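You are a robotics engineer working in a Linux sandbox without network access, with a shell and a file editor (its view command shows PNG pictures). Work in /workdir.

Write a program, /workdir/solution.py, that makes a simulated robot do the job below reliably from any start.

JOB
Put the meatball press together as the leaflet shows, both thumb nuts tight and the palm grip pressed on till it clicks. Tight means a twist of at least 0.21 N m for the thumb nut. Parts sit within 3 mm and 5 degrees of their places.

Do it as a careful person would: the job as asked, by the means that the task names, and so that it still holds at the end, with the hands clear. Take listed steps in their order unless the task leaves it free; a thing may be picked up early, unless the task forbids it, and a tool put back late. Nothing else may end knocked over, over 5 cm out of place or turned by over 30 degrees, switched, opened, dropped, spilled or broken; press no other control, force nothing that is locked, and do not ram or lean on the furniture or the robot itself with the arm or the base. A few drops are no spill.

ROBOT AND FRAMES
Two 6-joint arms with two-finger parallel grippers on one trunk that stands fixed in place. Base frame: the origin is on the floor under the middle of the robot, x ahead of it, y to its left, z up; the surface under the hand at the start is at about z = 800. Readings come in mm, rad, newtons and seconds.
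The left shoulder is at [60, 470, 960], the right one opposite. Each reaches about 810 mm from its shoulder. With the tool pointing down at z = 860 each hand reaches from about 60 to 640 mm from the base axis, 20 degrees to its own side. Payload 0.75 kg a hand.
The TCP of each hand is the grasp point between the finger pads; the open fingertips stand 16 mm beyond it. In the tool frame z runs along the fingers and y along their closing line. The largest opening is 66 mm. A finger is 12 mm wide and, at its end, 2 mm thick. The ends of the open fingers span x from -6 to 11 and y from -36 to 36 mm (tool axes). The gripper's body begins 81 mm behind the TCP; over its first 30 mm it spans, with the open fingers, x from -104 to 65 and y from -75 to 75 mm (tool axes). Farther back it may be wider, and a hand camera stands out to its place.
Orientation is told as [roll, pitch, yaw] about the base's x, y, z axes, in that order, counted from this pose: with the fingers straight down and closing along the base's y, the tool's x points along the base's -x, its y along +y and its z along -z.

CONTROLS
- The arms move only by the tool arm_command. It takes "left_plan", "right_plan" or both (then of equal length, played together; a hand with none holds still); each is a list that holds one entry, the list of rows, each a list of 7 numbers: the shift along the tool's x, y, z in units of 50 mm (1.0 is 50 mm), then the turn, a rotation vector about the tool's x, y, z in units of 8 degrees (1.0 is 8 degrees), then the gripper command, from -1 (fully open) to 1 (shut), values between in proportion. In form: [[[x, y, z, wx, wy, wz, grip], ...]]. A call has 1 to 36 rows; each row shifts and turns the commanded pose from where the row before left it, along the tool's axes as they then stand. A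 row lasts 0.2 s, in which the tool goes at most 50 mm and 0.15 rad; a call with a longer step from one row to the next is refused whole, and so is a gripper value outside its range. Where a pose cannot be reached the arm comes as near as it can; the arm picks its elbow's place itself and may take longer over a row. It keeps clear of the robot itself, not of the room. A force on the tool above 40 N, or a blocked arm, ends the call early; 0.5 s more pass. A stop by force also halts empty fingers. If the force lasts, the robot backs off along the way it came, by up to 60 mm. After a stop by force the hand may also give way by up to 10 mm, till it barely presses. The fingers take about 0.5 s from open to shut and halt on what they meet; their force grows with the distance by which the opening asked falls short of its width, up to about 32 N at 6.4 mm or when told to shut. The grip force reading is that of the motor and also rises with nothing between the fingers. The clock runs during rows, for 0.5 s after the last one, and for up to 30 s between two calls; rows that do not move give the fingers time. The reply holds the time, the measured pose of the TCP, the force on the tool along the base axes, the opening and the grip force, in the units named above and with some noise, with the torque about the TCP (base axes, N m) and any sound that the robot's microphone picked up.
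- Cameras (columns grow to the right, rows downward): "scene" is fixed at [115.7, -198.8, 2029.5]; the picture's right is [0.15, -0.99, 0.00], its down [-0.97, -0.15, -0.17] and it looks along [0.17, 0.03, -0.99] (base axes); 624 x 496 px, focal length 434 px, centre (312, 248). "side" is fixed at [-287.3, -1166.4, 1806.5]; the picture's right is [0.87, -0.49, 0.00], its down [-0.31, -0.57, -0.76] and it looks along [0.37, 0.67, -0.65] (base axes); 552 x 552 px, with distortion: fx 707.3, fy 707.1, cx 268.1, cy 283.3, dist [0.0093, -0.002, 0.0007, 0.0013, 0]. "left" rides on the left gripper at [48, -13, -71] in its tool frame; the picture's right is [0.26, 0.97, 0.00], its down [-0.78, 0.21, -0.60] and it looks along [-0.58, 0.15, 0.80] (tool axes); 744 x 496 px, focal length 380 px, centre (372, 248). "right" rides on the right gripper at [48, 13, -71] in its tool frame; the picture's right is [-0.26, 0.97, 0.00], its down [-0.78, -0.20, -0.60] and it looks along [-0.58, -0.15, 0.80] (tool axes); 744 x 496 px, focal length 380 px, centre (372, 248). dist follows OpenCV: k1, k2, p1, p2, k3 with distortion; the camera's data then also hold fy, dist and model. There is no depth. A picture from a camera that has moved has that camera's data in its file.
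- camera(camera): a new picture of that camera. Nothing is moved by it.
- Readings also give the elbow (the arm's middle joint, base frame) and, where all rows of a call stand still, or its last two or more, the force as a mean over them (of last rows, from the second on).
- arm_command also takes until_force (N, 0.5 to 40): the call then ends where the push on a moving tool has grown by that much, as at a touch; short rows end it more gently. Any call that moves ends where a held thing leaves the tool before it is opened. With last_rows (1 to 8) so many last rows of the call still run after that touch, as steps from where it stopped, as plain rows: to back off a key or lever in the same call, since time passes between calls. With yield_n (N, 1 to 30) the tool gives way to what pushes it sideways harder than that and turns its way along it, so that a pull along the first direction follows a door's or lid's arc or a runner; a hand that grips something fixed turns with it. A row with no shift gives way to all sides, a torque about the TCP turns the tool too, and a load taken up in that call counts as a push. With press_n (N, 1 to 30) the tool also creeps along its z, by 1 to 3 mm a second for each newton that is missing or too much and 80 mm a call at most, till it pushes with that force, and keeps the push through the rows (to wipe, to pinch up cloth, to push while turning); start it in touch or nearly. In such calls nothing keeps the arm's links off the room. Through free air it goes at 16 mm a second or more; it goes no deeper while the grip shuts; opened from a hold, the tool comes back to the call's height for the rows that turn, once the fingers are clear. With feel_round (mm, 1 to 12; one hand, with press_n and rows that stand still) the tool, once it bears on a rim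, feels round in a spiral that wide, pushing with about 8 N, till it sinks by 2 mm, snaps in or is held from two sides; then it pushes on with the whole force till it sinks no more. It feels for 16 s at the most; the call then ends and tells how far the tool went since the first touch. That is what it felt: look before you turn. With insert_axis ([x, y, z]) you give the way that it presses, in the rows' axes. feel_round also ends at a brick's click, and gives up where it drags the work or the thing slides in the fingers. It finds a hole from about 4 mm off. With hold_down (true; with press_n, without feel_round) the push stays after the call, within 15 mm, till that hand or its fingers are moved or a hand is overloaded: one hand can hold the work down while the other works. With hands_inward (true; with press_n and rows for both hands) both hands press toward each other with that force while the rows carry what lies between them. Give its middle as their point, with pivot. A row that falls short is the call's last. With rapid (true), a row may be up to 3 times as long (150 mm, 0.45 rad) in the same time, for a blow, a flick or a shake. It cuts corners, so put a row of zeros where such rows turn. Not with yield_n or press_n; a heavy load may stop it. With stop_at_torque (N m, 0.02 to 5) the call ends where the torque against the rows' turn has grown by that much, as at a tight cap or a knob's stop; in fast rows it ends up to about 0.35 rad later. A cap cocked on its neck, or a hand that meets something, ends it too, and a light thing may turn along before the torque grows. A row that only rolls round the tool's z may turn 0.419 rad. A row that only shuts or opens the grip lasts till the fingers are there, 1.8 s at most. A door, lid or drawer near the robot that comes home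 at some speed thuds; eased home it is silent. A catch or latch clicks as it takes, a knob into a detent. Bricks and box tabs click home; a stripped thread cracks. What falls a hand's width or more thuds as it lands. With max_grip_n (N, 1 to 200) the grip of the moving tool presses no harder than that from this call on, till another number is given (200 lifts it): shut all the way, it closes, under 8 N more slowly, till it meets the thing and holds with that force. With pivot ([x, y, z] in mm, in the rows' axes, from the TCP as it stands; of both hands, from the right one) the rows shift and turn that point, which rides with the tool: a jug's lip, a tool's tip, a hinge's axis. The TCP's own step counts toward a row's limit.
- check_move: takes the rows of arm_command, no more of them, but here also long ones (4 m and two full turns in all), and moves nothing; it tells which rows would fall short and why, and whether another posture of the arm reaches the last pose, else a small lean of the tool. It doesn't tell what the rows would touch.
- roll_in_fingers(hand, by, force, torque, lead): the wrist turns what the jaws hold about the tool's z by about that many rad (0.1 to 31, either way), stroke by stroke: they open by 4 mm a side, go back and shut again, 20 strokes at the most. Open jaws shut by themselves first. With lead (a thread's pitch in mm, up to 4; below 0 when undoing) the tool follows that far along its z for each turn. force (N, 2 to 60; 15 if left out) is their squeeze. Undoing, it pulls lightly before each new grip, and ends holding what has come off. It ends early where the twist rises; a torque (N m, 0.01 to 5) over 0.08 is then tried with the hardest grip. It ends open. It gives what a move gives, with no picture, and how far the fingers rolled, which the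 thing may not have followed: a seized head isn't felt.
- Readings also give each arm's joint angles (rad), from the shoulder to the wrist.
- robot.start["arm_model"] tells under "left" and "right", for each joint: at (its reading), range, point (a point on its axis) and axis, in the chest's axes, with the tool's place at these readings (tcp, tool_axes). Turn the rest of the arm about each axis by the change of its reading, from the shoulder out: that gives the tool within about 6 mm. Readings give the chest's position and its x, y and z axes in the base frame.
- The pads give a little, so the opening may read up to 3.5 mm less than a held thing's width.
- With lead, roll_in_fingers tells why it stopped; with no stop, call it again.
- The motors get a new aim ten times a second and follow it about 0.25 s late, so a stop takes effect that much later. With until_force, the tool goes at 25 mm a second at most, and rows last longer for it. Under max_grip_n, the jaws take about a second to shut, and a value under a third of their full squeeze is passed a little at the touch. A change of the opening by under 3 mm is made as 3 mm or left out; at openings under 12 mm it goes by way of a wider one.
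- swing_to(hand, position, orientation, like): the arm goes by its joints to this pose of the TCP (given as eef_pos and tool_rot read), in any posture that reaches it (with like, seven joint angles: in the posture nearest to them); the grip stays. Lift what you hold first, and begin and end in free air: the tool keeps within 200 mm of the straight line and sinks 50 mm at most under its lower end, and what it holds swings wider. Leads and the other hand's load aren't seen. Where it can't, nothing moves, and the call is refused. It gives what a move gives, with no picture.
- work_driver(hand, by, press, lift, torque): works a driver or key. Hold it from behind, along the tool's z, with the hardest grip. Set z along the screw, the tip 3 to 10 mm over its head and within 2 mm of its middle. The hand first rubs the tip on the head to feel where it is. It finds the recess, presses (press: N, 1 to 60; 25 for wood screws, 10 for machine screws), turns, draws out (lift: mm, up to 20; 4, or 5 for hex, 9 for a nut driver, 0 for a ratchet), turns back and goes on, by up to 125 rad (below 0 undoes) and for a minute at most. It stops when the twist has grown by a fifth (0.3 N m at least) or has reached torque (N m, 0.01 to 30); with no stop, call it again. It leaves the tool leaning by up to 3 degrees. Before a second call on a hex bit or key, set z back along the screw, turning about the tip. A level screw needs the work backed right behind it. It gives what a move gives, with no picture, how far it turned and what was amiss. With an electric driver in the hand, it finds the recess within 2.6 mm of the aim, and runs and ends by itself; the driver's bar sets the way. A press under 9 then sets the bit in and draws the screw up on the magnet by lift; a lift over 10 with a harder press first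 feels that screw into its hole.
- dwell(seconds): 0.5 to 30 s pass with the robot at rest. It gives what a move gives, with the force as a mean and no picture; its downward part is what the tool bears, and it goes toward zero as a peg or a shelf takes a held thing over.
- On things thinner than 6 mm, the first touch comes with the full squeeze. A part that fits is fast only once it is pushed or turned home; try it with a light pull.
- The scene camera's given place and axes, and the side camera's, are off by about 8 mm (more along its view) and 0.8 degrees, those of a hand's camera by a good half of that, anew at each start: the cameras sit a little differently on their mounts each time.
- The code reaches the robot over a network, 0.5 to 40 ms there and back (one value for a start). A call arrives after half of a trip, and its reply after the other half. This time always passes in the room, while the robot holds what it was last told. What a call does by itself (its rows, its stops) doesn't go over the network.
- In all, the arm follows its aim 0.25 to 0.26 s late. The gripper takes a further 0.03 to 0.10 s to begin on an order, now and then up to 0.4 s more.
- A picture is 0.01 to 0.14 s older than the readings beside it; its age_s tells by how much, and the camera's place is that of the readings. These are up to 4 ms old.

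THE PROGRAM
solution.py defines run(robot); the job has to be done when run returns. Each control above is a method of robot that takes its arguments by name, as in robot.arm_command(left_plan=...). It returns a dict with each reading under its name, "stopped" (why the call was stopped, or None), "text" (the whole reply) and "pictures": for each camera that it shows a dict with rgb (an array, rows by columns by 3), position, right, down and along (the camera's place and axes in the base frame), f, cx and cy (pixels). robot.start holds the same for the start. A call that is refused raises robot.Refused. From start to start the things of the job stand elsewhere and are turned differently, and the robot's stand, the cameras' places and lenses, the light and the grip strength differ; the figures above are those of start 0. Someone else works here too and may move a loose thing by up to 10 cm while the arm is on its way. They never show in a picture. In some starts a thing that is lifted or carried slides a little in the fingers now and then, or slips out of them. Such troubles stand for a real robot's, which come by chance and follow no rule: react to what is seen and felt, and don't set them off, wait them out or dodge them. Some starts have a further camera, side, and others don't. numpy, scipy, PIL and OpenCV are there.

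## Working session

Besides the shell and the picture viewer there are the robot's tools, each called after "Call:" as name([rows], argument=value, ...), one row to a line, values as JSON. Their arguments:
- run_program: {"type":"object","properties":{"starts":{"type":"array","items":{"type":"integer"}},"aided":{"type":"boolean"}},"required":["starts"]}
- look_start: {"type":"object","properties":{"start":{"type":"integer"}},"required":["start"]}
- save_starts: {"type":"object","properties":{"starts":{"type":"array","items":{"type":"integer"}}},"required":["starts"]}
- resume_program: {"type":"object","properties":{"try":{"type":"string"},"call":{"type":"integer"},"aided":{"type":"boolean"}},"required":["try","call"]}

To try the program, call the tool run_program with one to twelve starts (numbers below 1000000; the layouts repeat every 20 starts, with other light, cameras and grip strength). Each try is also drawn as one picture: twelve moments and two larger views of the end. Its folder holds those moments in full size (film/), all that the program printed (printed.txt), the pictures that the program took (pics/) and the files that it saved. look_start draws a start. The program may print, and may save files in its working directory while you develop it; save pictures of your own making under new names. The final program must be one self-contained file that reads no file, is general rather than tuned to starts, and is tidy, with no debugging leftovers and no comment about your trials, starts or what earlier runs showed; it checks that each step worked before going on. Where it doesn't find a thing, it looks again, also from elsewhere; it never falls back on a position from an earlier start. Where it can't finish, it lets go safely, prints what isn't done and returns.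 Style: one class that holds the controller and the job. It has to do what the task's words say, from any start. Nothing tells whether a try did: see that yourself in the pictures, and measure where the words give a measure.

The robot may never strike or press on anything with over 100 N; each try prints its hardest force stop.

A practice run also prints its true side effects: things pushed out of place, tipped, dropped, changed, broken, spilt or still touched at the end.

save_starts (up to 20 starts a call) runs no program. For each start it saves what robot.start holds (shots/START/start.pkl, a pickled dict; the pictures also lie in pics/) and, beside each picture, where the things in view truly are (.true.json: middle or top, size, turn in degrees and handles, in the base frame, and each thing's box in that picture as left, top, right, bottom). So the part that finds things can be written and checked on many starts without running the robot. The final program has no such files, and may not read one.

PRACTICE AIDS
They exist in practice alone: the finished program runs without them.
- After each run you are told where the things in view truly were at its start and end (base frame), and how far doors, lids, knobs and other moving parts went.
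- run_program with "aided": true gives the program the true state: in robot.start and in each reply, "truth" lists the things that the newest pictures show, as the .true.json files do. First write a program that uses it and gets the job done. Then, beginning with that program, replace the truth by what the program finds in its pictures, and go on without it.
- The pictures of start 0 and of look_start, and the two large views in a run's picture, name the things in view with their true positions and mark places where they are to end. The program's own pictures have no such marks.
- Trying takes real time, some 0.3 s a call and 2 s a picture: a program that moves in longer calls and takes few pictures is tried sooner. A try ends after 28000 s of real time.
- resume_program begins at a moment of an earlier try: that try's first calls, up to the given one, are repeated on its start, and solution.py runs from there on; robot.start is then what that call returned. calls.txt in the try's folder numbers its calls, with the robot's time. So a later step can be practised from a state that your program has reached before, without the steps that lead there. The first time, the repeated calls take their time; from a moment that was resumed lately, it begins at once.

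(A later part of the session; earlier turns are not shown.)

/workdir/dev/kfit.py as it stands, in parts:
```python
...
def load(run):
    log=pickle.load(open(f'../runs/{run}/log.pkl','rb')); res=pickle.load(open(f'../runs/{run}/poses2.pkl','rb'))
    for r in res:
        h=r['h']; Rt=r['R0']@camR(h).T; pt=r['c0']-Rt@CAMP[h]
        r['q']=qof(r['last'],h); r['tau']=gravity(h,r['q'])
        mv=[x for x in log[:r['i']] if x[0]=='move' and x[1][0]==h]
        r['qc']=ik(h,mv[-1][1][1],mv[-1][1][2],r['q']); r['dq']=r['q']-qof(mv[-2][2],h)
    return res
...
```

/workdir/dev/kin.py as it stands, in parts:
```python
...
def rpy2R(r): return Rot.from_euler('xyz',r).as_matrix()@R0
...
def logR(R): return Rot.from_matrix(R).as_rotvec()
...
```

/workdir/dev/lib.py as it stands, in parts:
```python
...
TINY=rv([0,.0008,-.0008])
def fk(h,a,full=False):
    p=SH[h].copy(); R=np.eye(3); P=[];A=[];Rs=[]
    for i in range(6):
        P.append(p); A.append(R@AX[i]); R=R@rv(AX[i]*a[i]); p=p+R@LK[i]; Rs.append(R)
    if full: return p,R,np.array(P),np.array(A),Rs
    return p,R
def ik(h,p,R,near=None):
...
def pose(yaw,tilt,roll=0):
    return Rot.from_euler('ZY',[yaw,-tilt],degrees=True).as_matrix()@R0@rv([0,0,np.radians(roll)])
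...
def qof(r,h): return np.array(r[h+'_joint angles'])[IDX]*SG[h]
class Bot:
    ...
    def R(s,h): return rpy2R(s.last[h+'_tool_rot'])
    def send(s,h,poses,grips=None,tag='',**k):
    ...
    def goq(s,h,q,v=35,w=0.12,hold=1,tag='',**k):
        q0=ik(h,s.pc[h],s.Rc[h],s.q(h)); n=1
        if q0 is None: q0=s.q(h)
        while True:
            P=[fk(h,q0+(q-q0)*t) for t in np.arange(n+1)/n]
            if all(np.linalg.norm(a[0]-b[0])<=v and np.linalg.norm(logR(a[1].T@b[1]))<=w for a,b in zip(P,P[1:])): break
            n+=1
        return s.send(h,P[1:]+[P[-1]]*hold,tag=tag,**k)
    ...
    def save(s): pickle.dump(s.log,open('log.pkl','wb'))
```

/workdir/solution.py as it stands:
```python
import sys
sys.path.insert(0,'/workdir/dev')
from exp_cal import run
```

```bash
cd /workdir/dev; cat > exp_fric.py <<'E'
from lib import *
def run(robot):
    b=Bot(robot); rng=np.random.default_rng(1)
    b.goq('left',ik('left',np.array([280,480,1130.]),pose(0,10)))
    h='right'
    q0=ik(h,np.array([380,-60,1070.]),pose(50,45))
    b.goq(h,q0,hold=1)
    s=np.array([1,1,1,1,1,1.]); q=q0.copy()
    seq=[40,0,0,0,3,3,3,0,-3,-3,-3,-3,-3,-3,-3,-3,-3,-3,-3,-3,0,0,20,0,5,-20,-5,0,30,-30,30,-30]
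    for d in seq:
        q=q+d*1e-3*np.array([1,1,-1,1,1,1]); b.send(h,[fk(h,q)],tag=('step',q.copy()))
    for k in range(3):
        r=robot.dwell(seconds=5); b.log.append(('move',(h,0,0,('step',q.copy())),r))
    for k in range(40):
        q=q0+rng.normal(0,.02,6); b.send(h,[fk(h,q)]*2,tag=('rand',q.copy()))
    b.save()
E
sed -i 's/exp_cal/exp_fric/' ../solution.py
```

```text
(no output)
```

Call:
run_program(starts=[8,3])

```text
start 8: the program crashed; ended at 51 s after 43 calls; force stops 0; side effects: none; picture: runs/006_start8/film.png
truly, at the start (base frame, mm): catch cup middle [398.0, 358.0, 827.0], turned -90.0 degrees; cradle plate middle [410.0, 217.0, 824.0], turned -90.0 degrees; brass die middle [398.0, -138.0, 822.0], turned -90.0 degrees; seal ring middle [398.0, -223.0, 819.0], turned -90.0 degrees; press barrel middle [380.0, -330.0, 838.0], turned -73.0 degrees; press plunger middle [326.0, -131.0, 863.0], turned -149.0 degrees; bridge bar middle [334.0, 217.0, 822.0], turned -90.0 degrees; short spacer middle [267.0, -10.0, 835.0], turned -118.0 degrees; long spacer middle [258.0, 179.0, 848.0], turned -22.0 degrees; short spacer middle [292.0, 368.0, 835.0], turned 88.0 degrees; long spacer middle [267.0, 131.0, 848.0], turned 136.0 degrees; thumb nut middle [318.0, -285.0, 816.0], turned -173.0 degrees; thumb nut middle [465.0, -222.0, 810.0], turned 168.0 degrees; palm grip middle [264.0, -267.0, 825.0], turned 174.0 degrees; press base middle [348.0, 12.0, 902.0], turned -90.0 degrees; draining board middle [348.0, 12.0, 812.0], turned -90.0 degrees
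truly, at the end (base frame, mm): catch cup middle [398.0, 358.0, 827.0], turned -90.0 degrees; cradle plate middle [410.0, 217.0, 824.0], turned -90.0 degrees; brass die middle [398.0, -138.0, 822.0], turned -90.0 degrees; seal ring middle [398.0, -223.0, 819.0], turned -90.0 degrees; press barrel middle [380.0, -330.0, 838.0], turned -73.0 degrees; press plunger middle [326.0, -131.0, 863.0], turned -149.0 degrees; bridge bar middle [334.0, 217.0, 822.0], turned -90.0 degrees; short spacer middle [267.0, -10.0, 835.0], turned -118.0 degrees; long spacer middle [258.0, 179.0, 848.0], turned -22.0 degrees; short spacer middle [292.0, 368.0, 835.0], turned 88.0 degrees; long spacer middle [267.0, 131.0, 848.0], turned 136.0 degrees; thumb nut middle [318.0, -285.0, 816.0], turned -173.0 degrees; thumb nut middle [465.0, -222.0, 810.0], turned 168.0 degrees; press base middle [348.0, 12.0, 902.0], turned -90.0 degrees; draining board middle [348.0, 12.0, 812.0], turned -90.0 degrees; light key middle [592.0, 22.0, 828.0], slid to -0.0 (shut 0.0, open 1.0)
truly, parts that move: light key slides from 0 (shut) to 1 (open) mm: -0 at the start, -0 to -0 on the way, -0 at the end
Traceback (most recent call last):
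  File "/workdir/dev/exp_fric.py", line 15, in run
    q=q0+rng.normal(0,.02,6); b.send(h,[fk(h,q)]*2,tag=('rand',q.copy()))
                              ~~~~~~^^^^^^^^^^^^^^^^^^^^^^^^^^^^^^^^^^^^^
  File "/workdir/dev/lib.py", line 43, in send
    r=s.r.arm_command(**{h+'_plan':[rows[i:i+36]]},**k); s.last=r
Refused: row 1 steps farther than a row can; nothing moved

start 3: the program crashed; ended at 51 s after 43 calls; force stops 0; side effects: none; picture: runs/006_start3/film.png
truly, at the start (base frame, mm): catch cup middle [548.0, 308.0, 827.0], turned -90.0 degrees; cradle plate middle [560.0, 167.0, 824.0], turned -90.0 degrees; brass die middle [563.0, -188.0, 822.0], turned 1.0 degrees; seal ring middle [548.0, -273.0, 819.0], turned -90.0 degrees; press barrel middle [574.0, -364.0, 838.0], turned 89.0 degrees; press plunger middle [489.0, -162.0, 863.0], turned 163.0 degrees; bridge bar middle [484.0, 167.0, 822.0], turned -90.0 degrees; short spacer middle [411.0, -17.0, 835.0], turned -20.0 degrees; long spacer middle [616.0, 240.0, 839.0], turned -92.0 degrees; short spacer middle [426.0, 291.0, 835.0], turned 111.0 degrees; long spacer middle [486.0, 295.0, 848.0], turned -121.0 degrees; thumb nut middle [418.0, -201.0, 816.0], turned 179.0 degrees; thumb nut middle [463.0, -267.0, 816.0], turned 166.0 degrees; palm grip middle [448.0, -386.0, 825.0], turned -90.0 degrees; press base middle [498.0, -38.0, 902.0], turned -90.0 degrees; draining board middle [498.0, -38.0, 812.0], turned -90.0 degrees
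truly, at the end (base frame, mm): catch cup middle [548.0, 308.0, 827.0], turned -90.0 degrees; cradle plate middle [560.0, 167.0, 824.0], turned -90.0 degrees; brass die middle [563.0, -188.0, 822.0], turned 1.0 degrees; seal ring middle [548.0, -273.0, 819.0], turned -90.0 degrees; press barrel middle [574.0, -364.0, 838.0], turned 89.0 degrees; press plunger middle [489.0, -162.0, 863.0], turned 163.0 degrees; bridge bar middle [484.0, 167.0, 822.0], turned -90.0 degrees; short spacer middle [411.0, -17.0, 835.0], turned -20.0 degrees; long spacer middle [616.0, 240.0, 839.0], turned -92.0 degrees; short spacer middle [426.0, 291.0, 835.0], turned 111.0 degrees; long spacer middle [486.0, 295.0, 848.0], turned -121.0 degrees; thumb nut middle [418.0, -201.0, 816.0], turned 179.0 degrees; thumb nut middle [463.0, -267.0, 816.0], turned 166.0 degrees; palm grip middle [448.0, -386.0, 825.0], turned -90.0 degrees; press base middle [498.0, -38.0, 902.0], turned -90.0 degrees; draining board middle [498.0, -38.0, 812.0], turned -90.0 degrees
Traceback (most recent call last):
  File "/workdir/dev/exp_fric.py", line 15, in run
    q=q0+rng.normal(0,.02,6); b.send(h,[fk(h,q)]*2,tag=('rand',q.copy()))
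                              ~~~~~~^^^^^^^^^^^^^^^^^^^^^^^^^^^^^^^^^^^^^
  File "/workdir/dev/lib.py", line 43, in send
    r=s.r.arm_command(**{h+'_plan':[rows[i:i+36]]},**k); s.last=r
Refused: row 1 steps farther than a row can; nothing moved
```

```bash
cd /workdir/dev; sed -i 's/rng.normal(0,.02,6)/rng.uniform(-.018,.018,6)/' exp_fric.py
```

```text
(no output)
```

Call:
run_program(starts=[8,3], aided=true)

```text
start 8: the program ran to its end; ended at 83 s after 77 calls; force stops 0; side effects: none; picture: runs/007_start8/film.png
truly, at the start (base frame, mm): catch cup middle [398.0, 358.0, 827.0], turned -90.0 degrees; cradle plate middle [410.0, 217.0, 824.0], turned -90.0 degrees; brass die middle [398.0, -138.0, 822.0], turned -90.0 degrees; seal ring middle [398.0, -223.0, 819.0], turned -90.0 degrees; press barrel middle [380.0, -330.0, 838.0], turned -73.0 degrees; press plunger middle [326.0, -131.0, 863.0], turned -149.0 degrees; bridge bar middle [334.0, 217.0, 822.0], turned -90.0 degrees; short spacer middle [267.0, -10.0, 835.0], turned -118.0 degrees; long spacer middle [258.0, 179.0, 848.0], turned -22.0 degrees; short spacer middle [292.0, 368.0, 835.0], turned 88.0 degrees; long spacer middle [267.0, 131.0, 848.0], turned 136.0 degrees; thumb nut middle [318.0, -285.0, 816.0], turned -173.0 degrees; thumb nut middle [465.0, -222.0, 810.0], turned 168.0 degrees; palm grip middle [264.0, -267.0, 825.0], turned 174.0 degrees; press base middle [348.0, 12.0, 902.0], turned -90.0 degrees; draining board middle [348.0, 12.0, 812.0], turned -90.0 degrees
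truly, at the end (base frame, mm): catch cup middle [398.0, 358.0, 827.0], turned -90.0 degrees; cradle plate middle [410.0, 217.0, 824.0], turned -90.0 degrees; brass die middle [398.0, -138.0, 822.0], turned -90.0 degrees; seal ring middle [398.0, -223.0, 819.0], turned -90.0 degrees; press barrel middle [380.0, -330.0, 838.0], turned -73.0 degrees; press plunger middle [326.0, -131.0, 863.0], turned -149.0 degrees; bridge bar middle [334.0, 217.0, 822.0], turned -90.0 degrees; short spacer middle [267.0, -10.0, 835.0], turned -118.0 degrees; long spacer middle [258.0, 179.0, 848.0], turned -22.0 degrees; short spacer middle [292.0, 368.0, 835.0], turned 88.0 degrees; long spacer middle [267.0, 131.0, 848.0], turned 136.0 degrees; thumb nut middle [318.0, -285.0, 816.0], turned -173.0 degrees; thumb nut middle [465.0, -222.0, 810.0], turned 168.0 degrees; palm grip middle [264.0, -267.0, 825.0], turned 174.0 degrees; press base middle [348.0, 12.0, 902.0], turned -90.0 degrees; draining board middle [348.0, 12.0, 812.0], turned -90.0 degrees

start 3: the program ran to its end; ended at 84 s after 77 calls; force stops 0; side effects: none; picture: runs/007_start3/film.png
truly, at the start (base frame, mm): catch cup middle [548.0, 308.0, 827.0], turned -90.0 degrees; cradle plate middle [560.0, 167.0, 824.0], turned -90.0 degrees; brass die middle [563.0, -188.0, 822.0], turned 1.0 degrees; seal ring middle [548.0, -273.0, 819.0], turned -90.0 degrees; press barrel middle [574.0, -364.0, 838.0], turned 89.0 degrees; press plunger middle [489.0, -162.0, 863.0], turned 163.0 degrees; bridge bar middle [484.0, 167.0, 822.0], turned -90.0 degrees; short spacer middle [411.0, -17.0, 835.0], turned -20.0 degrees; long spacer middle [616.0, 240.0, 839.0], turned -92.0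 degrees; short spacer middle [426.0, 291.0, 835.0], turned 111.0 degrees; long spacer middle [486.0, 295.0, 848.0], turned -121.0 degrees; thumb nut middle [418.0, -201.0, 816.0], turned 179.0 degrees; thumb nut middle [463.0, -267.0, 816.0], turned 166.0 degrees; palm grip middle [448.0, -386.0, 825.0], turned -90.0 degrees; press base middle [498.0, -38.0, 902.0], turned -90.0 degrees; draining board middle [498.0, -38.0, 812.0], turned -90.0 degrees
truly, at the end (base frame, mm): catch cup middle [548.0, 308.0, 827.0], turned -90.0 degrees; cradle plate middle [560.0, 167.0, 824.0], turned -90.0 degrees; brass die middle [563.0, -188.0, 822.0], turned 1.0 degrees; seal ring middle [548.0, -273.0, 819.0], turned -90.0 degrees; press barrel middle [574.0, -364.0, 838.0], turned 89.0 degrees; press plunger middle [489.0, -162.0, 863.0], turned 163.0 degrees; bridge bar middle [484.0, 167.0, 822.0], turned -90.0 degrees; short spacer middle [411.0, -17.0, 835.0], turned -20.0 degrees; long spacer middle [616.0, 240.0, 839.0], turned -92.0 degrees; short spacer middle [426.0, 291.0, 835.0], turned 111.0 degrees; long spacer middle [486.0, 295.0, 848.0], turned -121.0 degrees; thumb nut middle [418.0, -201.0, 816.0], turned 179.0 degrees; thumb nut middle [463.0, -267.0, 816.0], turned 166.0 degrees; palm grip middle [448.0, -386.0, 825.0], turned -90.0 degrees; press base middle [498.0, -38.0, 902.0], turned -90.0 degrees; draining board middle [498.0, -38.0, 812.0], turned -90.0 degrees
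```

```bash
cd /workdir/dev; ls ../runs; cat > an2.py <<'E'
from kfit import *
np.set_printoptions(precision=1,suppress=True,linewidth=220,floatmode='fixed',sign=' ')
def qfine(r,h):
    q=qof(r,h); p,R,P,A,_=fk(h,q,True); J=np.vstack([np.cross(A,p-P).T,A.T])
    e=np.r_[np.array(r[h+'_eef_pos'])-p,logR(rpy2R(r[h+'_tool_rot'])@(R@TINY).T)]
    W=1/np.r_[[.1]*3,[.0004]*3]**2
    return q+np.linalg.solve((J.T*W)@J+np.eye(6)/.0004**2,(J.T*W)@e)
if __name__=='__main__':
  for run in sys.argv[1:]:
    log=pickle.load(open(f'../runs/{run}/log.pkl','rb')); h='right'; pq=None
    for k,a,r in log:
        if k=='move' and a[0]==h and a[3] and a[3][0]=='step':
            qc=a[3][1]; q=qfine(r,h)
            if pq is None: pq=q; qc0=qc
            print(r['time'],round((qc-qc0)[0]*1e3),(q-pq)*1e3*[1,1,-1,1,1,1],'err',(q-qc)*1e3*[1,1,-1,1,1,1],'F',np.array(r[h+'_force']),np.array(r[h+'_moment'])*100)
E
python3 an2.py $(ls ../runs | tail -2)
```

```text
002_start3
003_start8
004_start8
005_start8
006_start3
006_start8
007_start3
007_start8
6.5 0 [ 0.0  0.0 -0.0  0.0  0.0  0.0] err [ -1.6  -2.1 -18.3  -1.2   0.2  -7.9] F [-5.2 -7.1 -4.0] [ 10.0 -16.0  -2.0]
7.2 0 [ 0.2  1.2  1.7  0.0  0.4  0.0] err [ -1.5  -0.9 -16.6  -1.2   0.6  -7.8] F [-5.5 -7.0 -3.5] [ 16.0 -12.0   1.0]
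8.0 0 [ 0.1  1.3  1.9  0.0  0.4  0.0] err [ -1.5  -0.8 -16.4  -1.2   0.6  -7.8] F [-5.0 -6.8 -2.9] [ 14.0 -14.0   3.0]
8.7 0 [ 0.2  1.3  2.1  0.0  0.4  0.1] err [ -1.4  -0.8 -16.2  -1.2   0.6  -7.8] F [-4.3 -6.6 -3.1] [ 11.0 -17.0   2.0]
9.5 3 [ 0.5  5.9  6.9  7.1  6.7  2.9] err [ -4.1   0.8 -14.4   2.9   3.9  -8.0] F [-5.8 -7.6 -1.7] [ 15.0 -18.0   0.0]
10.2 6 [ 5.0  8.4  9.0  5.3  8.9  7.4] err [ -2.6   0.2 -15.3  -1.9   3.1  -6.4] F [-4.2 -6.5 -2.5] [10.0  4.0 -1.0]
11.0 9 [ 5.7  9.8  9.8  9.5  5.5  8.0] err [ -4.9  -1.3 -17.5  -0.8  -3.3  -8.9] F [-2.4 -4.9 -0.9] [-23.0   4.0   4.0]
11.7 9 [ 5.7  9.9  9.9  9.5  5.4  8.0] err [ -4.9  -1.2 -17.4  -0.7  -3.4  -8.9] F [-4.0 -5.0 -0.8] [-21.0   4.0   1.0]
12.4 6 [  5.8   9.9  10.1  12.5   5.3   8.0] err [ -1.8   1.7 -14.2   5.3  -0.5  -5.9] F [-1.9 -3.2 -0.1] [-20.0   7.0   0.0]
13.2 3 [  5.6   9.8  10.2  13.9   5.3   6.9] err [  1.0   4.7 -11.1   9.7   2.5  -4.0] F [-3.0 -4.1  0.3] [-12.0  16.0  -3.0]
14.1 0 [  4.8  10.4  10.9   2.8   5.7   3.2] err [ 3.2  8.3 -7.4  1.6  5.9 -4.7] F [-2.1 -2.4 -1.2] [-1.0 -4.0 -6.0]
14.8 -3 [ 0.2 10.0 11.0  8.2  5.2 -4.2] err [ 1.6 10.8 -4.2 10.0  8.4 -9.1] F [-1.0  0.9 -0.5] [-10.0   0.0  -3.0]
15.5 -6 [-1.2 10.4 10.8  3.2  0.4 -6.7] err [ 3.2 14.2 -1.5  8.0  6.6 -8.6] F [ 2.5  2.7  1.9] [-15.0  19.0  -1.0]
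16.3 -9 [ -7.2  10.4  10.3   5.2   0.5 -15.3] err [  0.2  17.3   1.0  13.0   9.7 -14.2] F [ 1.7  4.1  0.7] [-12.0   4.0   0.0]
17.0 -12 [ -8.3   9.5   9.7   1.8  -1.8 -16.4] err [  2.1  19.4   3.4  12.6  10.4 -12.3] F [ 4.6  6.7  3.4] [-13.0  22.0  -4.0]
17.8 -15 [-12.5   9.7   5.8  -2.7  -7.6 -19.2] err [  0.9  22.6   2.5  11.0   7.6 -12.1] F [ 5.2  7.3  1.1] [-12.0  15.0  -4.0]
18.5 -18 [-14.3   8.7  -2.7  -7.3 -15.6 -19.2] err [ 2.1 24.6 -3.0  9.5  2.6 -9.1] F [ 7.5  9.1  1.1] [-19.0  11.0  -2.0]
19.3 -21 [-20.0   7.9  -2.3  -3.6 -15.9 -29.8] err [ -0.6  26.8   0.5  16.2   5.3 -16.7] F [ 6.2  9.6  0.7] [-12.0   0.0   2.0]
20.0 -24 [-23.4   7.2  -2.5  -3.9 -15.7 -34.6] err [ -1.0  29.1   3.2  18.9   8.5 -18.5] F [ 6.0  7.9  0.2] [-1.0  4.0  0.0]
20.8 -27 [-23.6   3.0  -8.9 -16.0 -24.2 -28.3] err [ 1.8 27.9 -0.2  9.8  3.0 -9.2] F [ 7.8  8.8  2.4] [-9.0 19.0  0.0]
21.5 -27 [-23.6   2.7  -9.5 -16.0 -24.4 -28.3] err [ 1.7 27.5 -0.8  9.8  2.8 -9.2] F [ 6.7  8.6  1.0] [-15.0  17.0   2.0]
22.3 -27 [-23.6   2.5  -9.6 -16.0 -24.3 -28.3] err [ 1.8 27.4 -0.9  9.8  2.9 -9.2] F [ 5.4  8.5  1.6] [-10.0  14.0  -5.0]
23.0 -7 [ -8.4   1.6  -9.7  -1.5 -14.5 -12.5] err [ -3.0   6.4 -21.0   4.3  -7.4 -13.4] F [-3.5 -5.0 -3.0] [  9.0 -14.0   1.0]
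23.8 -7 [ -8.4   1.7  -9.0  -1.4 -14.2 -12.5] err [ -3.0   6.6 -20.3   4.3  -7.0 -13.4] F [-2.4 -4.9 -3.5] [  8.0 -14.0   2.0]
24.5 -2 [-6.4  1.5 -2.0 10.2 -5.4 -9.1] err [ -6.0   1.4 -18.2  11.0  -3.2 -14.9] F [-4.6 -6.2 -3.6] [ 16.0 -20.0   4.0]
25.2 -22 [-18.1   1.9  -2.7 -12.5 -12.5 -19.4] err [ 2.3 21.8  1.0  8.3  9.7 -5.3] F [ 6.5  7.6  1.6] [-7.0 19.0 -4.0]
26.0 -27 [-24.4   1.6 -11.8 -15.4 -26.9 -31.6] err [  1.0  26.5  -3.1  10.4   0.3 -12.5] F [ 7.9  9.3  0.9] [-9.0 16.0 -3.0]
26.8 -27 [-24.5   1.5 -12.4 -15.7 -28.1 -31.5] err [  0.9  26.4  -3.7  10.1  -0.9 -12.4] F [ 7.1  8.2  1.7] [-13.0  18.0  -2.0]
27.5 3 [ 1.3  5.1  5.0 10.4  1.7 -3.6] err [ -3.3  -0.1 -16.3   6.2  -1.1 -14.5] F [-4.4 -7.2 -3.2] [ 11.0 -21.0   1.0]
28.2 -27 [-25.1   3.7  -1.6 -16.1 -12.6 -28.5] err [ 0.3 28.5  7.1  9.7 14.6 -9.4] F [ 6.9  9.0  1.0] [-13.0  16.0  -3.0]
29.0 3 [ 2.6  6.9  7.2  9.9  3.2 -0.1] err [ -2.0   1.8 -14.1   5.6   0.4 -11.0] F [-4.3 -7.8 -2.4] [-3.0 -5.0  2.0]
29.7 -27 [-24.6   2.4  -6.4 -18.3 -19.3 -21.3] err [ 0.8 27.3  2.3  7.5  7.9 -2.2] F [ 7.9  9.3  1.7] [-12.0  22.0  -7.0]
35.3 -27 [-25.2  -0.4  -9.1 -17.8 -19.1 -22.8] err [ 0.2 24.4 -0.4  8.0  8.1 -3.6] F [ 5.9  6.4  1.1] [-9.0 13.0 -6.0]
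40.8 -27 [-25.4  -2.0 -10.6 -18.4 -20.8 -22.6] err [-0.0 22.9 -1.9  7.4  6.4 -3.5] F [ 4.8  6.2  0.0] [-6.0 14.0 -4.0]
46.4 -27 [-25.4  -4.1 -11.9 -19.0 -21.5 -22.4] err [-0.0 20.8 -3.2  6.8  5.7 -3.3] F [ 3.6  4.6  0.4] [-3.0  8.0  0.0]
6.5 0 [ 0.0  0.0 -0.0  0.0  0.0  0.0] err [ -4.5   1.0 -16.3   8.7  -0.2 -22.4] F [-5.0 -7.7 -3.5] [  9.0 -24.0   0.0]
7.2 0 [-0.0  0.7  1.4  0.6  0.3  0.5] err [ -4.6   1.8 -14.9   9.3   0.1 -21.9] F [-4.3 -7.2 -4.1] [  8.0 -18.0   5.0]
7.9 0 [-0.0  0.6  2.0  0.6  1.6  0.5] err [ -4.6   1.6 -14.3   9.3   1.4 -21.9] F [-5.0 -7.5 -2.7] [ 10.0 -20.0   0.0]
8.7 0 [-0.0  0.7  2.2  0.6  1.5  0.5] err [ -4.6   1.7 -14.1   9.3   1.4 -21.9] F [-5.8 -7.4 -3.5] [ 12.0 -17.0   2.0]
9.4 3 [  3.2   3.2   5.0   0.3   2.1  17.5] err [ -4.3   1.2 -14.3   5.9  -1.1  -7.9] F [-5.7 -8.7 -4.2] [ 16.0 -10.0   2.0]
10.1 6 [  7.8   5.1   7.2   0.6   4.2  24.6] err [ -2.8   0.1 -15.1   3.3  -2.0  -3.8] F [-4.7 -6.4 -2.9] [18.0 -4.0 -2.0]
10.9 9 [  9.0   9.8  15.0  11.4  17.3  17.2] err [ -4.5   1.8 -10.3  11.0   8.2 -14.3] F [-6.1 -7.8 -3.4] [ 11.0 -19.0  -2.0]
11.6 9 [  9.1  10.3  16.1  11.4  17.8  17.2] err [ -4.5   2.3  -9.2  11.1   8.7 -14.2] F [-5.6 -7.7 -2.9] [ 14.0 -16.0   2.0]
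12.3 6 [  8.4  10.4  16.2   5.6  17.7  19.0] err [-2.2  5.4 -6.1  8.2 11.5 -9.5] F [-2.7 -5.9 -2.1] [  1.0  10.0   3.0]
13.1 3 [  7.3  10.4  16.4   5.9  17.8  15.7] err [-0.2  8.5 -2.9 11.6 14.6 -9.7] F [-4.2 -3.9  0.0] [-3.0 -3.0  1.0]
13.8 0 [  5.0   9.8  15.8   3.5   7.3  14.0] err [ 0.5 10.9 -0.5 12.2  7.1 -8.4] F [ 4.5  6.6  3.1] [-9.0 18.0 -7.0]
14.5 -3 [-0.9 10.1 15.8  3.8  7.4  5.3] err [ -2.4  14.1   2.5  15.5  10.2 -14.1] F [ 2.3  5.5  2.9] [-18.0  10.0  -4.0]
15.3 -6 [-2.4 10.1 15.9  2.4  7.5  2.1] err [ -0.9  17.1   5.6  17.1  13.4 -14.3] F [ 3.7  5.8  1.9] [-2.0  9.0 -6.0]
16.0 -9 [-2.8  9.9  6.2 -1.0 -1.7  1.8] err [  1.7  19.9  -1.1  16.7   7.1 -11.6] F [ 7.1  8.3  2.1] [-10.0  23.0  -2.0]
16.7 -12 [-6.4  8.8  5.4 -1.1 -1.5 -3.2] err [  1.0  21.8   1.1  19.5  10.4 -13.6] F [ 5.3  8.2  0.1] [ 9.0  2.0 -2.0]
17.5 -15 [-10.9   9.3   5.7  -3.0  -1.6  -8.1] err [ -0.4  25.3   4.4  20.7  13.3 -15.5] F [ 4.2  6.6 -0.3] [ 8.0  1.0 -6.0]
18.2 -18 [-13.1   3.5  -0.2  -7.7  -9.7 -10.2] err [  0.4  22.5   1.5  19.0   8.1 -14.6] F [ 6.8  8.9  1.6] [-13.0  21.0  -4.0]
18.9 -21 [-17.8   1.9  -1.1 -10.0 -10.3 -15.5] err [ -1.3  23.9   3.6  19.7  10.5 -16.9] F [ 5.2  7.1 -0.5] [16.0 -4.0 -2.0]
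19.7 -24 [-22.1   1.8  -1.4 -13.2 -10.1 -21.9] err [ -2.7  26.8   6.3  19.5  13.8 -20.3] F [ 6.0  9.0  1.2] [-3.0 -1.0  0.0]
20.4 -27 [-22.1  -2.1  -5.0 -32.3 -17.2  -6.2] err [ 0.4 25.9  5.7  3.4  9.6 -1.6] F [ 8.5  8.8  2.4] [-12.0  20.0   0.0]
21.1 -27 [-22.0  -4.0  -6.4 -32.3 -17.2  -6.2] err [ 0.4 24.0  4.3  3.4  9.6 -1.6] F [ 6.8  8.7  1.8] [-7.0 15.0 -5.0]
21.9 -27 [-22.1  -4.1  -6.5 -32.3 -17.2  -6.2] err [ 0.4 23.9  4.2  3.4  9.7 -1.6] F [ 7.0  9.2  1.8] [-6.0 15.0  4.0]
22.6 -7 [-5.5 -4.2 -4.9 -7.6 -4.9 -3.1] err [ -3.1   3.8 -14.2   8.1   2.0 -18.6] F [-4.8 -5.2 -3.6] [ 10.0 -18.0   2.0]
23.3 -7 [-5.4 -4.1 -4.2 -6.4 -5.0 -3.2] err [ -2.9   3.9 -13.5   9.2   1.8 -18.6] F [-3.1 -4.5 -3.1] [  9.0 -20.0   1.0]
24.1 -2 [-2.3 -3.9 -0.2 -0.6 -0.1  1.6] err [ -4.9  -0.9 -14.5  10.0   1.7 -18.8] F [-5.6 -7.8 -3.7] [ 15.0 -22.0   5.0]
24.9 -22 [-19.7  -4.1   0.6 -22.1  -8.4 -10.6] err [ -2.2  18.9   6.3   8.6  13.4 -11.1] F [ 5.0  5.2  1.9] [-13.0  22.0  -1.0]
25.6 -27 [-20.4  -4.2  -4.6 -29.0 -15.2  -6.5] err [ 2.1 23.8  6.1  6.7 11.7 -1.9] F [ 6.3  9.0  2.6] [-10.0  21.0  -2.0]
26.4 -27 [-20.5  -4.5  -5.0 -29.0 -15.2  -6.5] err [ 2.0 23.5  5.7  6.6 11.7 -2.0] F [ 6.0  8.8  2.5] [-9.0 23.0 -2.0]
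27.1 3 [ 8.1  2.1  9.5 -9.6 12.4 23.1] err [ 0.5  0.1 -9.8 -3.9  9.2 -2.3] F [-5.6 -8.0 -2.4] [  9.0 -17.0   5.0]
27.8 -27 [-22.2  -7.4  -8.3 -21.8 -14.3 -10.1] err [ 0.2 20.7  2.4 13.9 12.5 -5.6] F [ 7.3  9.1  2.7] [-8.0 21.0 -3.0]
28.6 3 [ 10.5   3.1   8.5 -14.2   9.6  28.1] err [  3.0   1.2 -10.8  -8.5   6.4   2.7] F [-5.8 -7.1 -3.6] [  7.0 -15.0   1.0]
29.5 -27 [-22.4  -5.2  -6.3 -25.9 -14.9  -8.4] err [ 0.0 22.9  4.4  9.8 11.9 -3.8] F [ 6.5  9.0  2.9] [-15.0  11.0  -5.0]
35.0 -27 [-22.9  -7.2  -8.3 -25.9 -15.6 -15.4] err [ -0.4  20.8   2.5   9.8  11.3 -10.8] F [ 4.7  7.6  0.7] [-15.0  -2.0   1.0]
40.6 -27 [-23.4  -9.2 -10.0 -24.4 -15.6 -15.4] err [ -0.9  18.8   0.7  11.3  11.2 -10.8] F [ 3.2  5.6 -0.4] [-12.0  -3.0   1.0]
46.1 -27 [-23.6 -10.8 -11.9 -24.2 -16.7 -15.6] err [ -1.2  17.2  -1.2  11.5  10.1 -11.0] F [ 3.7  4.2 -0.2] [-10.0  -3.0   0.0]
```

```bash
cd /workdir/dev; cat > an3.py <<'E'
from an2 import *
for run in sys.argv[1:]:
    log=pickle.load(open(f'../runs/{run}/log.pkl','rb')); h='right'; pq=None
    for k,a,r in log:
        if k=='move' and a[0]==h and a[3]:
            qc=a[3][1]; q=qfine(r,h); pc,Rc=fk(h,qc); p,R=fk(h,q)
            if pq is None: pq=q; qc0=qc
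            print(r['time'],'dqc',(qc-qc0)*1e3,'qerr',(q-qc)*1e3,'perr',rv([0,0,-q[0]])@(p-pc),'rerr',R.T@logR(R@Rc.T)*1e3); qc0=qc
print(log[10][2]['text'])
E
python3 an3.py 007_start8
```

```text
6.5 dqc [ 0.0  0.0  0.0  0.0  0.0  0.0] qerr [ -4.5   1.0  16.3   8.7  -0.2 -22.4] perr [-3.0 -1.3 -7.5] rerr [ -0.7  17.4 -12.5]
7.2 dqc [ 0.0  0.0  0.0  0.0  0.0  0.0] qerr [ -4.6   1.8  14.9   9.3   0.1 -21.9] perr [-2.7 -1.2 -7.4] rerr [ -1.1  17.1 -11.5]
7.9 dqc [ 0.0  0.0  0.0  0.0  0.0  0.0] qerr [ -4.6   1.6  14.3   9.3   1.4 -21.9] perr [-2.8 -1.2 -7.2] rerr [ -1.0  17.7 -11.5]
8.7 dqc [ 0.0  0.0  0.0  0.0  0.0  0.0] qerr [ -4.6   1.7  14.1   9.3   1.4 -21.9] perr [-2.8 -1.2 -7.2] rerr [ -1.0  17.5 -11.5]
9.4 dqc [ 3.0  3.0 -3.0  3.0  3.0  3.0] qerr [-4.3  1.2 14.3  5.9 -1.1 -7.9] perr [-2.5 -1.5 -6.7] rerr [ 0.7 14.5 -0.2]
10.1 dqc [ 3.0  3.0 -3.0  3.0  3.0  3.0] qerr [-2.8  0.1 15.1  3.3 -2.0 -3.8] perr [-2.6 -1.0 -6.3] rerr [  1.3  13.3   0.7]
10.9 dqc [ 3.0  3.0 -3.0  3.0  3.0  3.0] qerr [ -4.5   1.8  10.3  11.0   8.2 -14.3] perr [-3.1 -1.0 -6.5] rerr [-1.6 20.7 -2.4]
11.6 dqc [ 0.0  0.0  0.0  0.0  0.0  0.0] qerr [ -4.5   2.3   9.2  11.1   8.7 -14.2] perr [-2.9 -0.9 -6.3] rerr [-1.6 20.6 -2.4]
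12.3 dqc [-3.0 -3.0  3.0 -3.0 -3.0 -3.0] qerr [-2.2  5.4  6.1  8.2 11.5 -9.5] perr [-2.4 -0.1 -7.0] rerr [-1.0 23.4 -1.5]
13.1 dqc [-3.0 -3.0  3.0 -3.0 -3.0 -3.0] qerr [-0.2  8.5  2.9 11.6 14.6 -9.7] perr [-1.9  1.3 -7.6] rerr [-4.2 26.7 -0.7]
13.8 dqc [-3.0 -3.0  3.0 -3.0 -3.0 -3.0] qerr [ 0.5 10.9  0.5 12.2  7.1 -8.4] perr [-0.1  1.8 -6.9] rerr [-5.9 19.2  0.5]
14.5 dqc [-3.0 -3.0  3.0 -3.0 -3.0 -3.0] qerr [ -2.4  14.1  -2.5  15.5  10.2 -14.1] perr [ 0.3  0.7 -7.8] rerr [-5.8 22.7 -0.4]
15.3 dqc [-3.0 -3.0  3.0 -3.0 -3.0 -3.0] qerr [ -0.9  17.1  -5.6  17.1  13.4 -14.3] perr [ 0.8  1.7 -8.4] rerr [-7.6 25.9 -0.4]
16.0 dqc [-3.0 -3.0  3.0 -3.0 -3.0 -3.0] qerr [  1.7  19.9   1.1  16.7   7.1 -11.6] perr [  0.7   2.9 -11.9] rerr [-8.8 29.1 -0.1]
16.7 dqc [-3.0 -3.0  3.0 -3.0 -3.0 -3.0] qerr [  1.0  21.8  -1.1  19.5  10.4 -13.6] perr [  0.8   2.9 -12.4] rerr [-10.0  32.2   0.7]
17.5 dqc [-3.0 -3.0  3.0 -3.0 -3.0 -3.0] qerr [ -0.4  25.3  -4.4  20.7  13.3 -15.5] perr [  1.4   2.3 -13.2] rerr [-9.6 35.2  0.7]
18.2 dqc [-3.0 -3.0  3.0 -3.0 -3.0 -3.0] qerr [  0.4  22.5  -1.5  19.0   8.1 -14.6] perr [  1.3   2.5 -12.3] rerr [-9.6 30.2 -0.3]
18.9 dqc [-3.0 -3.0  3.0 -3.0 -3.0 -3.0] qerr [ -1.3  23.9  -3.6  19.7  10.5 -16.9] perr [  1.5   1.7 -12.5] rerr [-8.9 31.8 -0.8]
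19.7 dqc [-3.0 -3.0  3.0 -3.0 -3.0 -3.0] qerr [ -2.7  26.8  -6.3  19.5  13.8 -20.3] perr [  1.8   0.9 -13.3] rerr [-7.7 35.2 -3.5]
20.4 dqc [-3.0 -3.0  3.0 -3.0 -3.0 -3.0] qerr [ 0.4 25.9 -5.7  3.4  9.6 -1.6] perr [  2.3   0.5 -12.4] rerr [-0.2 30.0  0.3]
21.1 dqc [ 0.0  0.0  0.0  0.0  0.0  0.0] qerr [ 0.4 24.0 -4.3  3.4  9.6 -1.6] perr [  1.8   0.6 -12.0] rerr [-0.3 29.4  0.3]
21.9 dqc [ 0.0  0.0  0.0  0.0  0.0  0.0] qerr [ 0.4 23.9 -4.2  3.4  9.7 -1.6] perr [  1.8   0.5 -12.0] rerr [-0.3 29.5  0.3]
22.6 dqc [ 20.0  20.0 -20.0  20.0  20.0  20.0] qerr [ -3.1   3.8  14.2   8.1   2.0 -18.6] perr [-2.7 -0.6 -8.4] rerr [ -1.2  20.3 -10.2]
23.3 dqc [ 0.0  0.0  0.0  0.0  0.0  0.0] qerr [ -2.9   3.9  13.5   9.2   1.8 -18.6] perr [-2.5 -0.4 -8.1] rerr [-2.0 19.6 -9.5]
24.1 dqc [ 5.0  5.0 -5.0  5.0  5.0  5.0] qerr [ -4.9  -0.9  14.5  10.0   1.7 -18.8] perr [-3.2 -1.3 -6.0] rerr [-1.5 15.7 -7.6]
24.9 dqc [-20.0 -20.0  20.0 -20.0 -20.0 -20.0] qerr [ -2.2  18.9  -6.3   8.6  13.4 -11.1] perr [ 1.1 -0.2 -9.0] rerr [-1.7 26.4 -2.9]
25.6 dqc [-5.0 -5.0  5.0 -5.0 -5.0 -5.0] qerr [ 2.1 23.8 -6.1  6.7 11.7 -1.9] perr [  1.9   1.8 -11.4] rerr [-3.3 29.6  1.4]
26.4 dqc [ 0.0  0.0  0.0  0.0  0.0  0.0] qerr [ 2.0 23.5 -5.7  6.6 11.7 -2.0] perr [  1.8   1.8 -11.4] rerr [-3.3 29.7  1.4]
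27.1 dqc [ 30.0  30.0 -30.0  30.0  30.0  30.0] qerr [ 0.5  0.1  9.8 -3.9  9.2 -2.3] perr [-3.3 -0.3 -5.5] rerr [ 4.3 18.7 -5.8]
27.8 dqc [-30.0 -30.0  30.0 -30.0 -30.0 -30.0] qerr [ 0.2 20.7 -2.4 13.9 12.5 -5.6] perr [  0.7   1.7 -11.5] rerr [-6.4 31.5  4.8]
28.6 dqc [ 30.0  30.0 -30.0  30.0  30.0  30.0] qerr [ 3.0  1.2 10.8 -8.5  6.4  2.7] perr [-2.9  0.5 -6.1] rerr [ 5.5 17.8 -6.3]
29.5 dqc [-30.0 -30.0  30.0 -30.0 -30.0 -30.0] qerr [ 0.0 22.9 -4.4  9.8 11.9 -3.8] perr [  1.4   1.1 -11.7] rerr [-3.8 30.8  3.5]
35.0 dqc [ 0.0  0.0  0.0  0.0  0.0  0.0] qerr [ -0.4  20.8  -2.5   9.8  11.3 -10.8] perr [  0.9   0.9 -11.4] rerr [-3.7 30.1 -3.2]
40.6 dqc [ 0.0  0.0  0.0  0.0  0.0  0.0] qerr [ -0.9  18.8  -0.7  11.3  11.2 -10.8] perr [  0.4   0.8 -11.1] rerr [-4.2 29.9 -1.7]
46.1 dqc [ 0.0  0.0  0.0  0.0  0.0  0.0] qerr [ -1.2  17.2   1.2  11.5  10.1 -11.0] perr [  0.0   0.7 -10.9] rerr [-4.3 29.1 -1.5]
47.0 dqc [-12.6   3.2   0.2   3.2 -19.8 -15.8] qerr [ -0.5  13.7   1.2  10.3  18.8 -12.4] perr [ -1.5   0.8 -10.4] rerr [-3.8 34.1 -4.0]
48.0 dqc [ 11.4 -19.5  14.6 -33.2  15.9   4.1] qerr [ -4.9  21.3   0.4  12.0   5.0 -11.0] perr [  1.4  -1.1 -12.0] rerr [-3.0 27.3  1.2]
48.9 dqc [-17.9  13.7  -8.9  15.3 -22.3  -4.9] qerr [ -1.9   6.9   7.2   8.3  11.3 -13.8] perr [-2.2 -0.1 -8.4] rerr [-2.5 25.7 -6.2]
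49.8 dqc [ -4.5 -18.9  16.1  -6.2  12.6  20.8] qerr [ 2.8 25.1 -5.2  4.5  7.1 -6.4] perr [  2.6   1.9 -11.8] rerr [-3.1 27.3 -5.5]
50.8 dqc [ 27.3  16.6  -7.5  -0.1 -11.7  -0.4] qerr [ -4.5   8.5   4.6   8.0   7.1 -12.6] perr [-1.0 -1.5 -7.5] rerr [-0.3 20.6 -3.4]
51.7 dqc [-16.0 -21.9   3.0  18.0  16.3  -1.9] qerr [ -1.2  21.5   3.3   9.2  -2.7 -13.3] perr [  2.1   0.5 -12.3] rerr [-3.6 22.6 -5.7]
52.6 dqc [-17.2  14.9  -5.9 -25.7   1.0  -2.3] qerr [ -1.7   6.7   9.1   8.9   1.1 -10.9] perr [-1.2  0.2 -7.7] rerr [-3.6 17.3 -3.2]
53.5 dqc [19.9 -9.7 13.7 16.1 -4.7 -3.6] qerr [-4.2 16.6 -5.1  3.5  9.4 -7.1] perr [ 1.3 -1.8 -7.7] rerr [ 2.1 21.1 -1.7]
54.5 dqc [-16.0  20.1  -5.6  10.0 -11.5   1.8] qerr [ -0.4  -0.3   1.3   7.6  11.4 -11.2] perr [-1.9  0.6 -2.0] rerr [-3.2 12.8 -4.8]
55.4 dqc [  1.6 -26.6   6.2   2.7  24.7 -11.9] qerr [ -2.4  23.9  -0.6  11.8  -3.5 -13.9] perr [  3.1   0.2 -11.7] rerr [-4.7 20.3 -3.4]
56.4 dqc [ 3.0 -2.7 -7.5 -5.1 -1.5 -6.8] qerr [ -5.3  23.6   7.5  16.5   6.7 -16.5] perr [  0.1  -0.8 -16.5] rerr [-5.0 38.4 -0.4]
57.3 dqc [ -2.1  22.8   5.7   8.8 -24.7   7.2] qerr [ -3.1   2.5   1.3   8.1  11.1 -11.4] perr [-1.6 -0.7 -3.4] rerr [-1.7 15.1 -2.7]
58.2 dqc [ 24.5  -7.8  -7.8 -33.8  18.8  15.7] qerr [ -5.3  10.7   7.7  13.6   7.9 -16.4] perr [ -1.5  -1.2 -10.1] rerr [-3.3 27.0 -2.5]
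59.2 dqc [ -2.4  16.7   2.6   8.0   3.4 -25.5] qerr [ -2.8   3.6   5.3  11.2   6.3 -15.8] perr [-1.7 -0.2 -5.1] rerr [-4.4 15.7 -5.2]
60.1 dqc [  0.2 -29.6   5.9  -2.9 -14.2   3.8] qerr [ -3.0  30.2  -1.2  11.1  12.9 -19.4] perr [  1.5  -0.4 -17.0] rerr [-3.3 42.4 -9.5]
61.0 dqc [ -5.0   4.2 -15.5  -5.7  -4.1   3.8] qerr [ -3.2  24.6  13.0  16.7   5.5 -18.9] perr [ -0.5   0.2 -19.4] rerr [-6.7 43.8 -4.7]
62.0 dqc [-21.1  16.4  -0.6  25.9  14.1   0.4] qerr [ -0.5   7.8   8.4   4.9   6.5 -11.4] perr [-1.7  0.3 -8.6] rerr [-1.6 22.9 -7.6]
62.9 dqc [ 27.4  -0.0  15.5 -13.8  -4.0  -8.5] qerr [ -4.9   8.0  -7.2  13.0  10.4 -14.3] perr [ 0.7 -1.1 -2.5] rerr [-3.8 11.7 -0.4]
63.8 dqc [  4.6 -14.0 -19.9  -9.7 -10.3  20.4] qerr [-4.4 21.9  2.6  7.3 14.7 -7.7] perr [ -0.1  -1.6 -14.7] rerr [  0.8  39.5   0.2]
64.8 dqc [-10.7  -4.1   4.3  12.5  14.7 -11.1] qerr [ 1.3 25.6 -1.7  2.2  5.8 -6.5] perr [  2.3   0.9 -13.4] rerr [-1.2 29.8 -6.5]
65.7 dqc [-4.0 25.6 12.6 -2.0 -7.8 -3.2] qerr [ -0.3   0.8  -3.7   8.8   3.8 -11.9] perr [ 0.2  0.8  0.6] rerr [-4.8  1.3 -4.5]
66.6 dqc [-17.2 -22.9 -15.9  -1.8  -4.9   7.5] qerr [ -4.4  23.8   6.5  12.3   8.7 -16.5] perr [  0.2  -0.9 -16.6] rerr [-2.7 39.4 -4.6]
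67.6 dqc [ 31.0  20.6  18.3  16.0  10.2  12.3] qerr [  0.2   6.5 -12.0  -2.2   7.3  -5.4] perr [ 1.9 -0.2  0.8] rerr [ 1.5  1.7 -7.1]
68.5 dqc [-10.2  -9.9 -25.7  -9.7 -13.8 -28.3] qerr [ 0.7 15.2 12.0  6.6  4.8 -0.4] perr [ -1.2   1.1 -13.9] rerr [-3.4 32.2  3.5]
69.4 dqc [-6.6 10.3  7.8 10.1 11.3  0.6] qerr [ 2.2  5.8  2.0  3.0  2.6 -5.2] perr [-0.1  1.5 -4.3] rerr [-2.9 10.5 -4.6]
70.4 dqc [ 16.5 -13.8   0.0   2.8 -14.4  21.0] qerr [-2.8 19.6  1.7  3.3 11.6 -8.1] perr [  0.2  -1.2 -12.6] rerr [ 2.1 32.9 -4.0]
71.3 dqc [-28.0  -0.3  -2.3  -0.2   9.6   8.7] qerr [ -1.3  19.1   4.4  12.5   5.3 -15.2] perr [  0.5   0.8 -12.7] rerr [-4.7 29.3 -4.8]
72.2 dqc [ 15.7  10.8  10.4 -19.2   0.2  -1.2] qerr [-3.9  8.4 -2.2 10.5  7.2 -9.8] perr [ 0.2 -0.8 -4.5] rerr [-2.6 13.9  1.2]
73.2 dqc [-15.3  10.6   8.5   1.8   8.9 -20.2] qerr [ 2.5 -0.1 -1.9  5.0  6.5 -3.3] perr [-0.6  1.8 -0.0] rerr [-4.3  4.7 -1.1]
74.1 dqc [  6.5 -17.4 -26.7   4.8  11.9  -3.4] qerr [-2.9 17.6 16.2  4.3  1.4 -9.1] perr [ -1.4  -1.0 -16.4] rerr [ 0.3 35.3 -4.7]
75.0 dqc [ 13.2  -2.2   6.9  14.8 -34.4   0.6] qerr [-3.3 19.5  8.8  3.0 13.3 -4.7] perr [ -1.4  -1.5 -15.9] rerr [ 2.6 41.6 -0.7]
76.0 dqc [  9.0  -6.5  23.0 -10.8  28.4  11.8] qerr [ -5.2  23.1  -3.9   8.8   4.3 -10.0] perr [  2.5  -1.7 -10.9] rerr [-0.6 23.8  0.2]
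76.9 dqc [-22.9  18.0 -29.6  -5.7 -15.6  -5.5] qerr [ -0.4   3.6  10.7   8.9  15.1 -13.2] perr [-3.7  0.7 -8.8] rerr [-3.5 29.8 -6.3]
77.8 dqc [ -8.5 -19.4  19.3  -2.1  15.1   4.6] qerr [ 3.2 22.4 -5.0  2.9  9.3 -6.8] perr [  2.0   1.9 -10.7] rerr [-2.6 26.8 -7.5]
78.8 dqc [ 26.4  18.4   1.4  -3.6  -0.3 -12.7] qerr [ 0.8  4.0 -2.4 -2.5 10.5  0.8] perr [-0.7 -0.0 -2.5] rerr [ 1.8 12.0 -1.8]
79.7 dqc [-28.3   8.3  -2.2  17.5  -9.1  13.0] qerr [  1.6  -0.4   1.1   8.2  13.4 -10.9] perr [-2.2  1.7 -2.2] rerr [-5.0 14.5 -5.5]
80.6 dqc [ -1.5 -27.9   4.8  -7.3 -13.3  12.3] qerr [ 1.7 22.7 -4.4  7.3 14.2 -8.5] perr [  1.3   1.6 -12.0] rerr [-3.3 32.9 -4.4]
81.6 dqc [  4.3  11.6 -19.1   5.3   4.2 -29.4] qerr [-2.4 10.3 11.1 -0.8  9.4  6.1] perr [ -2.2  -1.4 -11.6] rerr [  3.5  30.7   6.5]
82.5 dqc [ -3.9 -12.1   1.7  -6.5   6.3  29.6] qerr [  1.0  21.6   8.3   9.4  10.3 -16.8] perr [ -0.5   1.6 -16.4] rerr [ -4.0  40.7 -11.0]
83.4 dqc [ 32.7  22.4  17.3  11.1  17.6 -33.6] qerr [-3.1  0.0 -7.8  5.4  8.4 -1.9] perr [ 0.3 -1.0  2.2] rerr [-0.9  0.8  4.8]
time: 11.6
left_eef_pos: [280.8, 480.2, 1124.8]
left_tool_rot: [-0.005, -0.161, 0.0]
left_force: [3.4, 0.3, 2.3]
left_mean force: [3.47, -0.46, 3.21]
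left_moment: [0.06, 0.19, 0.0]
left_grip_width: 65.9
left_grip_force: 0.1
left_joint angles: [-0.058, -0.534, 0.0, 1.859, 0.014, 1.658, -0.058]
left_elbow: [-41.1, 464.0, 1247.9]
right_eef_pos: [357.9, -38.5, 1052.2]
right_tool_rot: [0.103, -0.709, 0.812]
right_force: [-5.6, -7.7, -2.9]
right_mean force: [-5.33, -7.8, -3.28]
right_moment: [0.14, -0.16, 0.02]
right_grip_width: 65.9
right_grip_force: 0.1
right_joint angles: [0.965, 0.127, 0.0, 1.6, 0.002, 0.7, 0.115]
right_elbow: [114.9, -390.0, 1250.0]
right joints allow a turn about the tool's z of: [2.793, -3.142]
chest position: [0.1, 0.2, 960.0]
chest axes: [[1.0, 0.0, 0.0], [0.0, 1.0, 0.0], [0.0, 0.0, 1.0]]
```

```bash
cd /workdir/dev; cat > an4.py <<'E'
from an2 import *
np.set_printoptions(precision=2,suppress=True,linewidth=220,floatmode='fixed',sign=' ')
for run in sys.argv[1:]:
    log=pickle.load(open(f'../runs/{run}/log.pkl','rb')); h='right'; pq=None; D=[]
    for k,a,r in log:
        if k=='move' and a[0]==h and a[3]:
            qc=a[3][1]; q=qfine(r,h); p,R,P,A,_=fk(h,q,True); J=np.vstack([np.cross(A,p-P).T/1000,A.T])
            t=J.T@np.r_[r[h+'_force'],r[h+'_moment']]
            if pq is None: pq=q
            D.append(np.r_[(q-qc)*1e3,t,(q-pq)*1e3]); pq=q
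    D=np.array(D)
    for j in range(6):
        A=np.c_[D[:,6+j],np.ones(len(D))]; x=np.linalg.lstsq(A,D[:,j],rcond=None)[0]
        mv=abs(D[:,12+j])>4; s=np.sign(D[mv,12+j])
        print(run,j,'mrad/Nm',x,'res',(D[:,j]-A@x).std().round(2),'tau when moved +',D[mv,6+j][s>0].mean().round(3),D[mv,6+j][s>0].std().round(3),'-',D[mv,6+j][s<0].mean().round(3),D[mv,6+j][s<0].std().round(3),'range',D[:,6+j].min().round(2),D[:,6+j].max().round(2),' err+',D[mv,j][s>0].mean().round(1),D[mv,j][s>0].std().round(1),' err-',D[mv,j][s<0].mean().round(1),D[mv,j][s<0].std().round(1))
E
python3 an4.py 007_start8 007_start3
```

```text
007_start8 0 mrad/Nm [ 0.78 -1.56] res 2.37 tau when moved + 0.024 0.241 - 0.165 0.304 range -0.78 0.65  err+ -2.8 2.4  err- -0.5 1.8
007_start8 1 mrad/Nm [  3.59  11.95] res 8.88 tau when moved + 0.493 0.296 - 0.349 0.508 range -2.2 2.53  err+ 1.7 1.3  err- 21.9 0.8
007_start8 2 mrad/Nm [ 2.94  3.17] res 3.16 tau when moved + -2.399 0.748 - 2.298 0.984 range -3.26 3.66  err+ -2.3 2.0  err- 9.4 3.6
007_start8 3 mrad/Nm [ 15.94   8.58] res 5.39 tau when moved + -0.018 0.069 - 0.023 0.074 range -0.18 0.16  err+ 6.0 5.2  err- 8.7 4.6
007_start8 4 mrad/Nm [-1.08  7.80] res 4.5 tau when moved + -0.01 1.321 - -0.448 1.046 range -2.13 1.92  err+ 5.1 3.8  err- 10.9 3.6
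007_start8 5 mrad/Nm [ 31.66 -10.61] res 5.89 tau when moved + 0.009 0.067 - 0.0 0.056 range -0.11 0.12  err+ -8.5 5.6  err- -10.0 6.3
007_start3 0 mrad/Nm [ 1.34 -0.98] res 2.42 tau when moved + -0.119 0.231 - 0.059 0.296 range -0.53 0.67  err+ -3.5 1.3  err- 0.2 1.4
007_start3 1 mrad/Nm [  5.19  12.08] res 9.48 tau when moved + -0.758 0.553 - 0.672 0.363 range -1.7 2.62  err+ 3.1 1.3  err- 27.0 1.1
007_start3 2 mrad/Nm [ 3.14  6.01] res 3.58 tau when moved + -2.219 0.677 - 2.396 0.47 range -3.18 3.28  err+ -0.9 2.8  err- 13.2 2.5
007_start3 3 mrad/Nm [ 17.09   8.57] res 4.78 tau when moved + -0.052 0.075 - 0.005 0.069 range -0.2 0.17  err+ 9.4 4.3  err- 8.1 3.4
007_start3 4 mrad/Nm [-0.87  2.89] res 4.27 tau when moved + 0.158 1.185 - -0.539 1.004 range -1.86 1.67  err+ 0.5 3.7  err- 5.4 3.5
007_start3 5 mrad/Nm [ 26.46 -11.04] res 4.82 tau when moved + -0.006 0.054 - 0.009 0.059 range -0.1 0.12  err+ -12.6 4.8  err- -11.2 5.7
```

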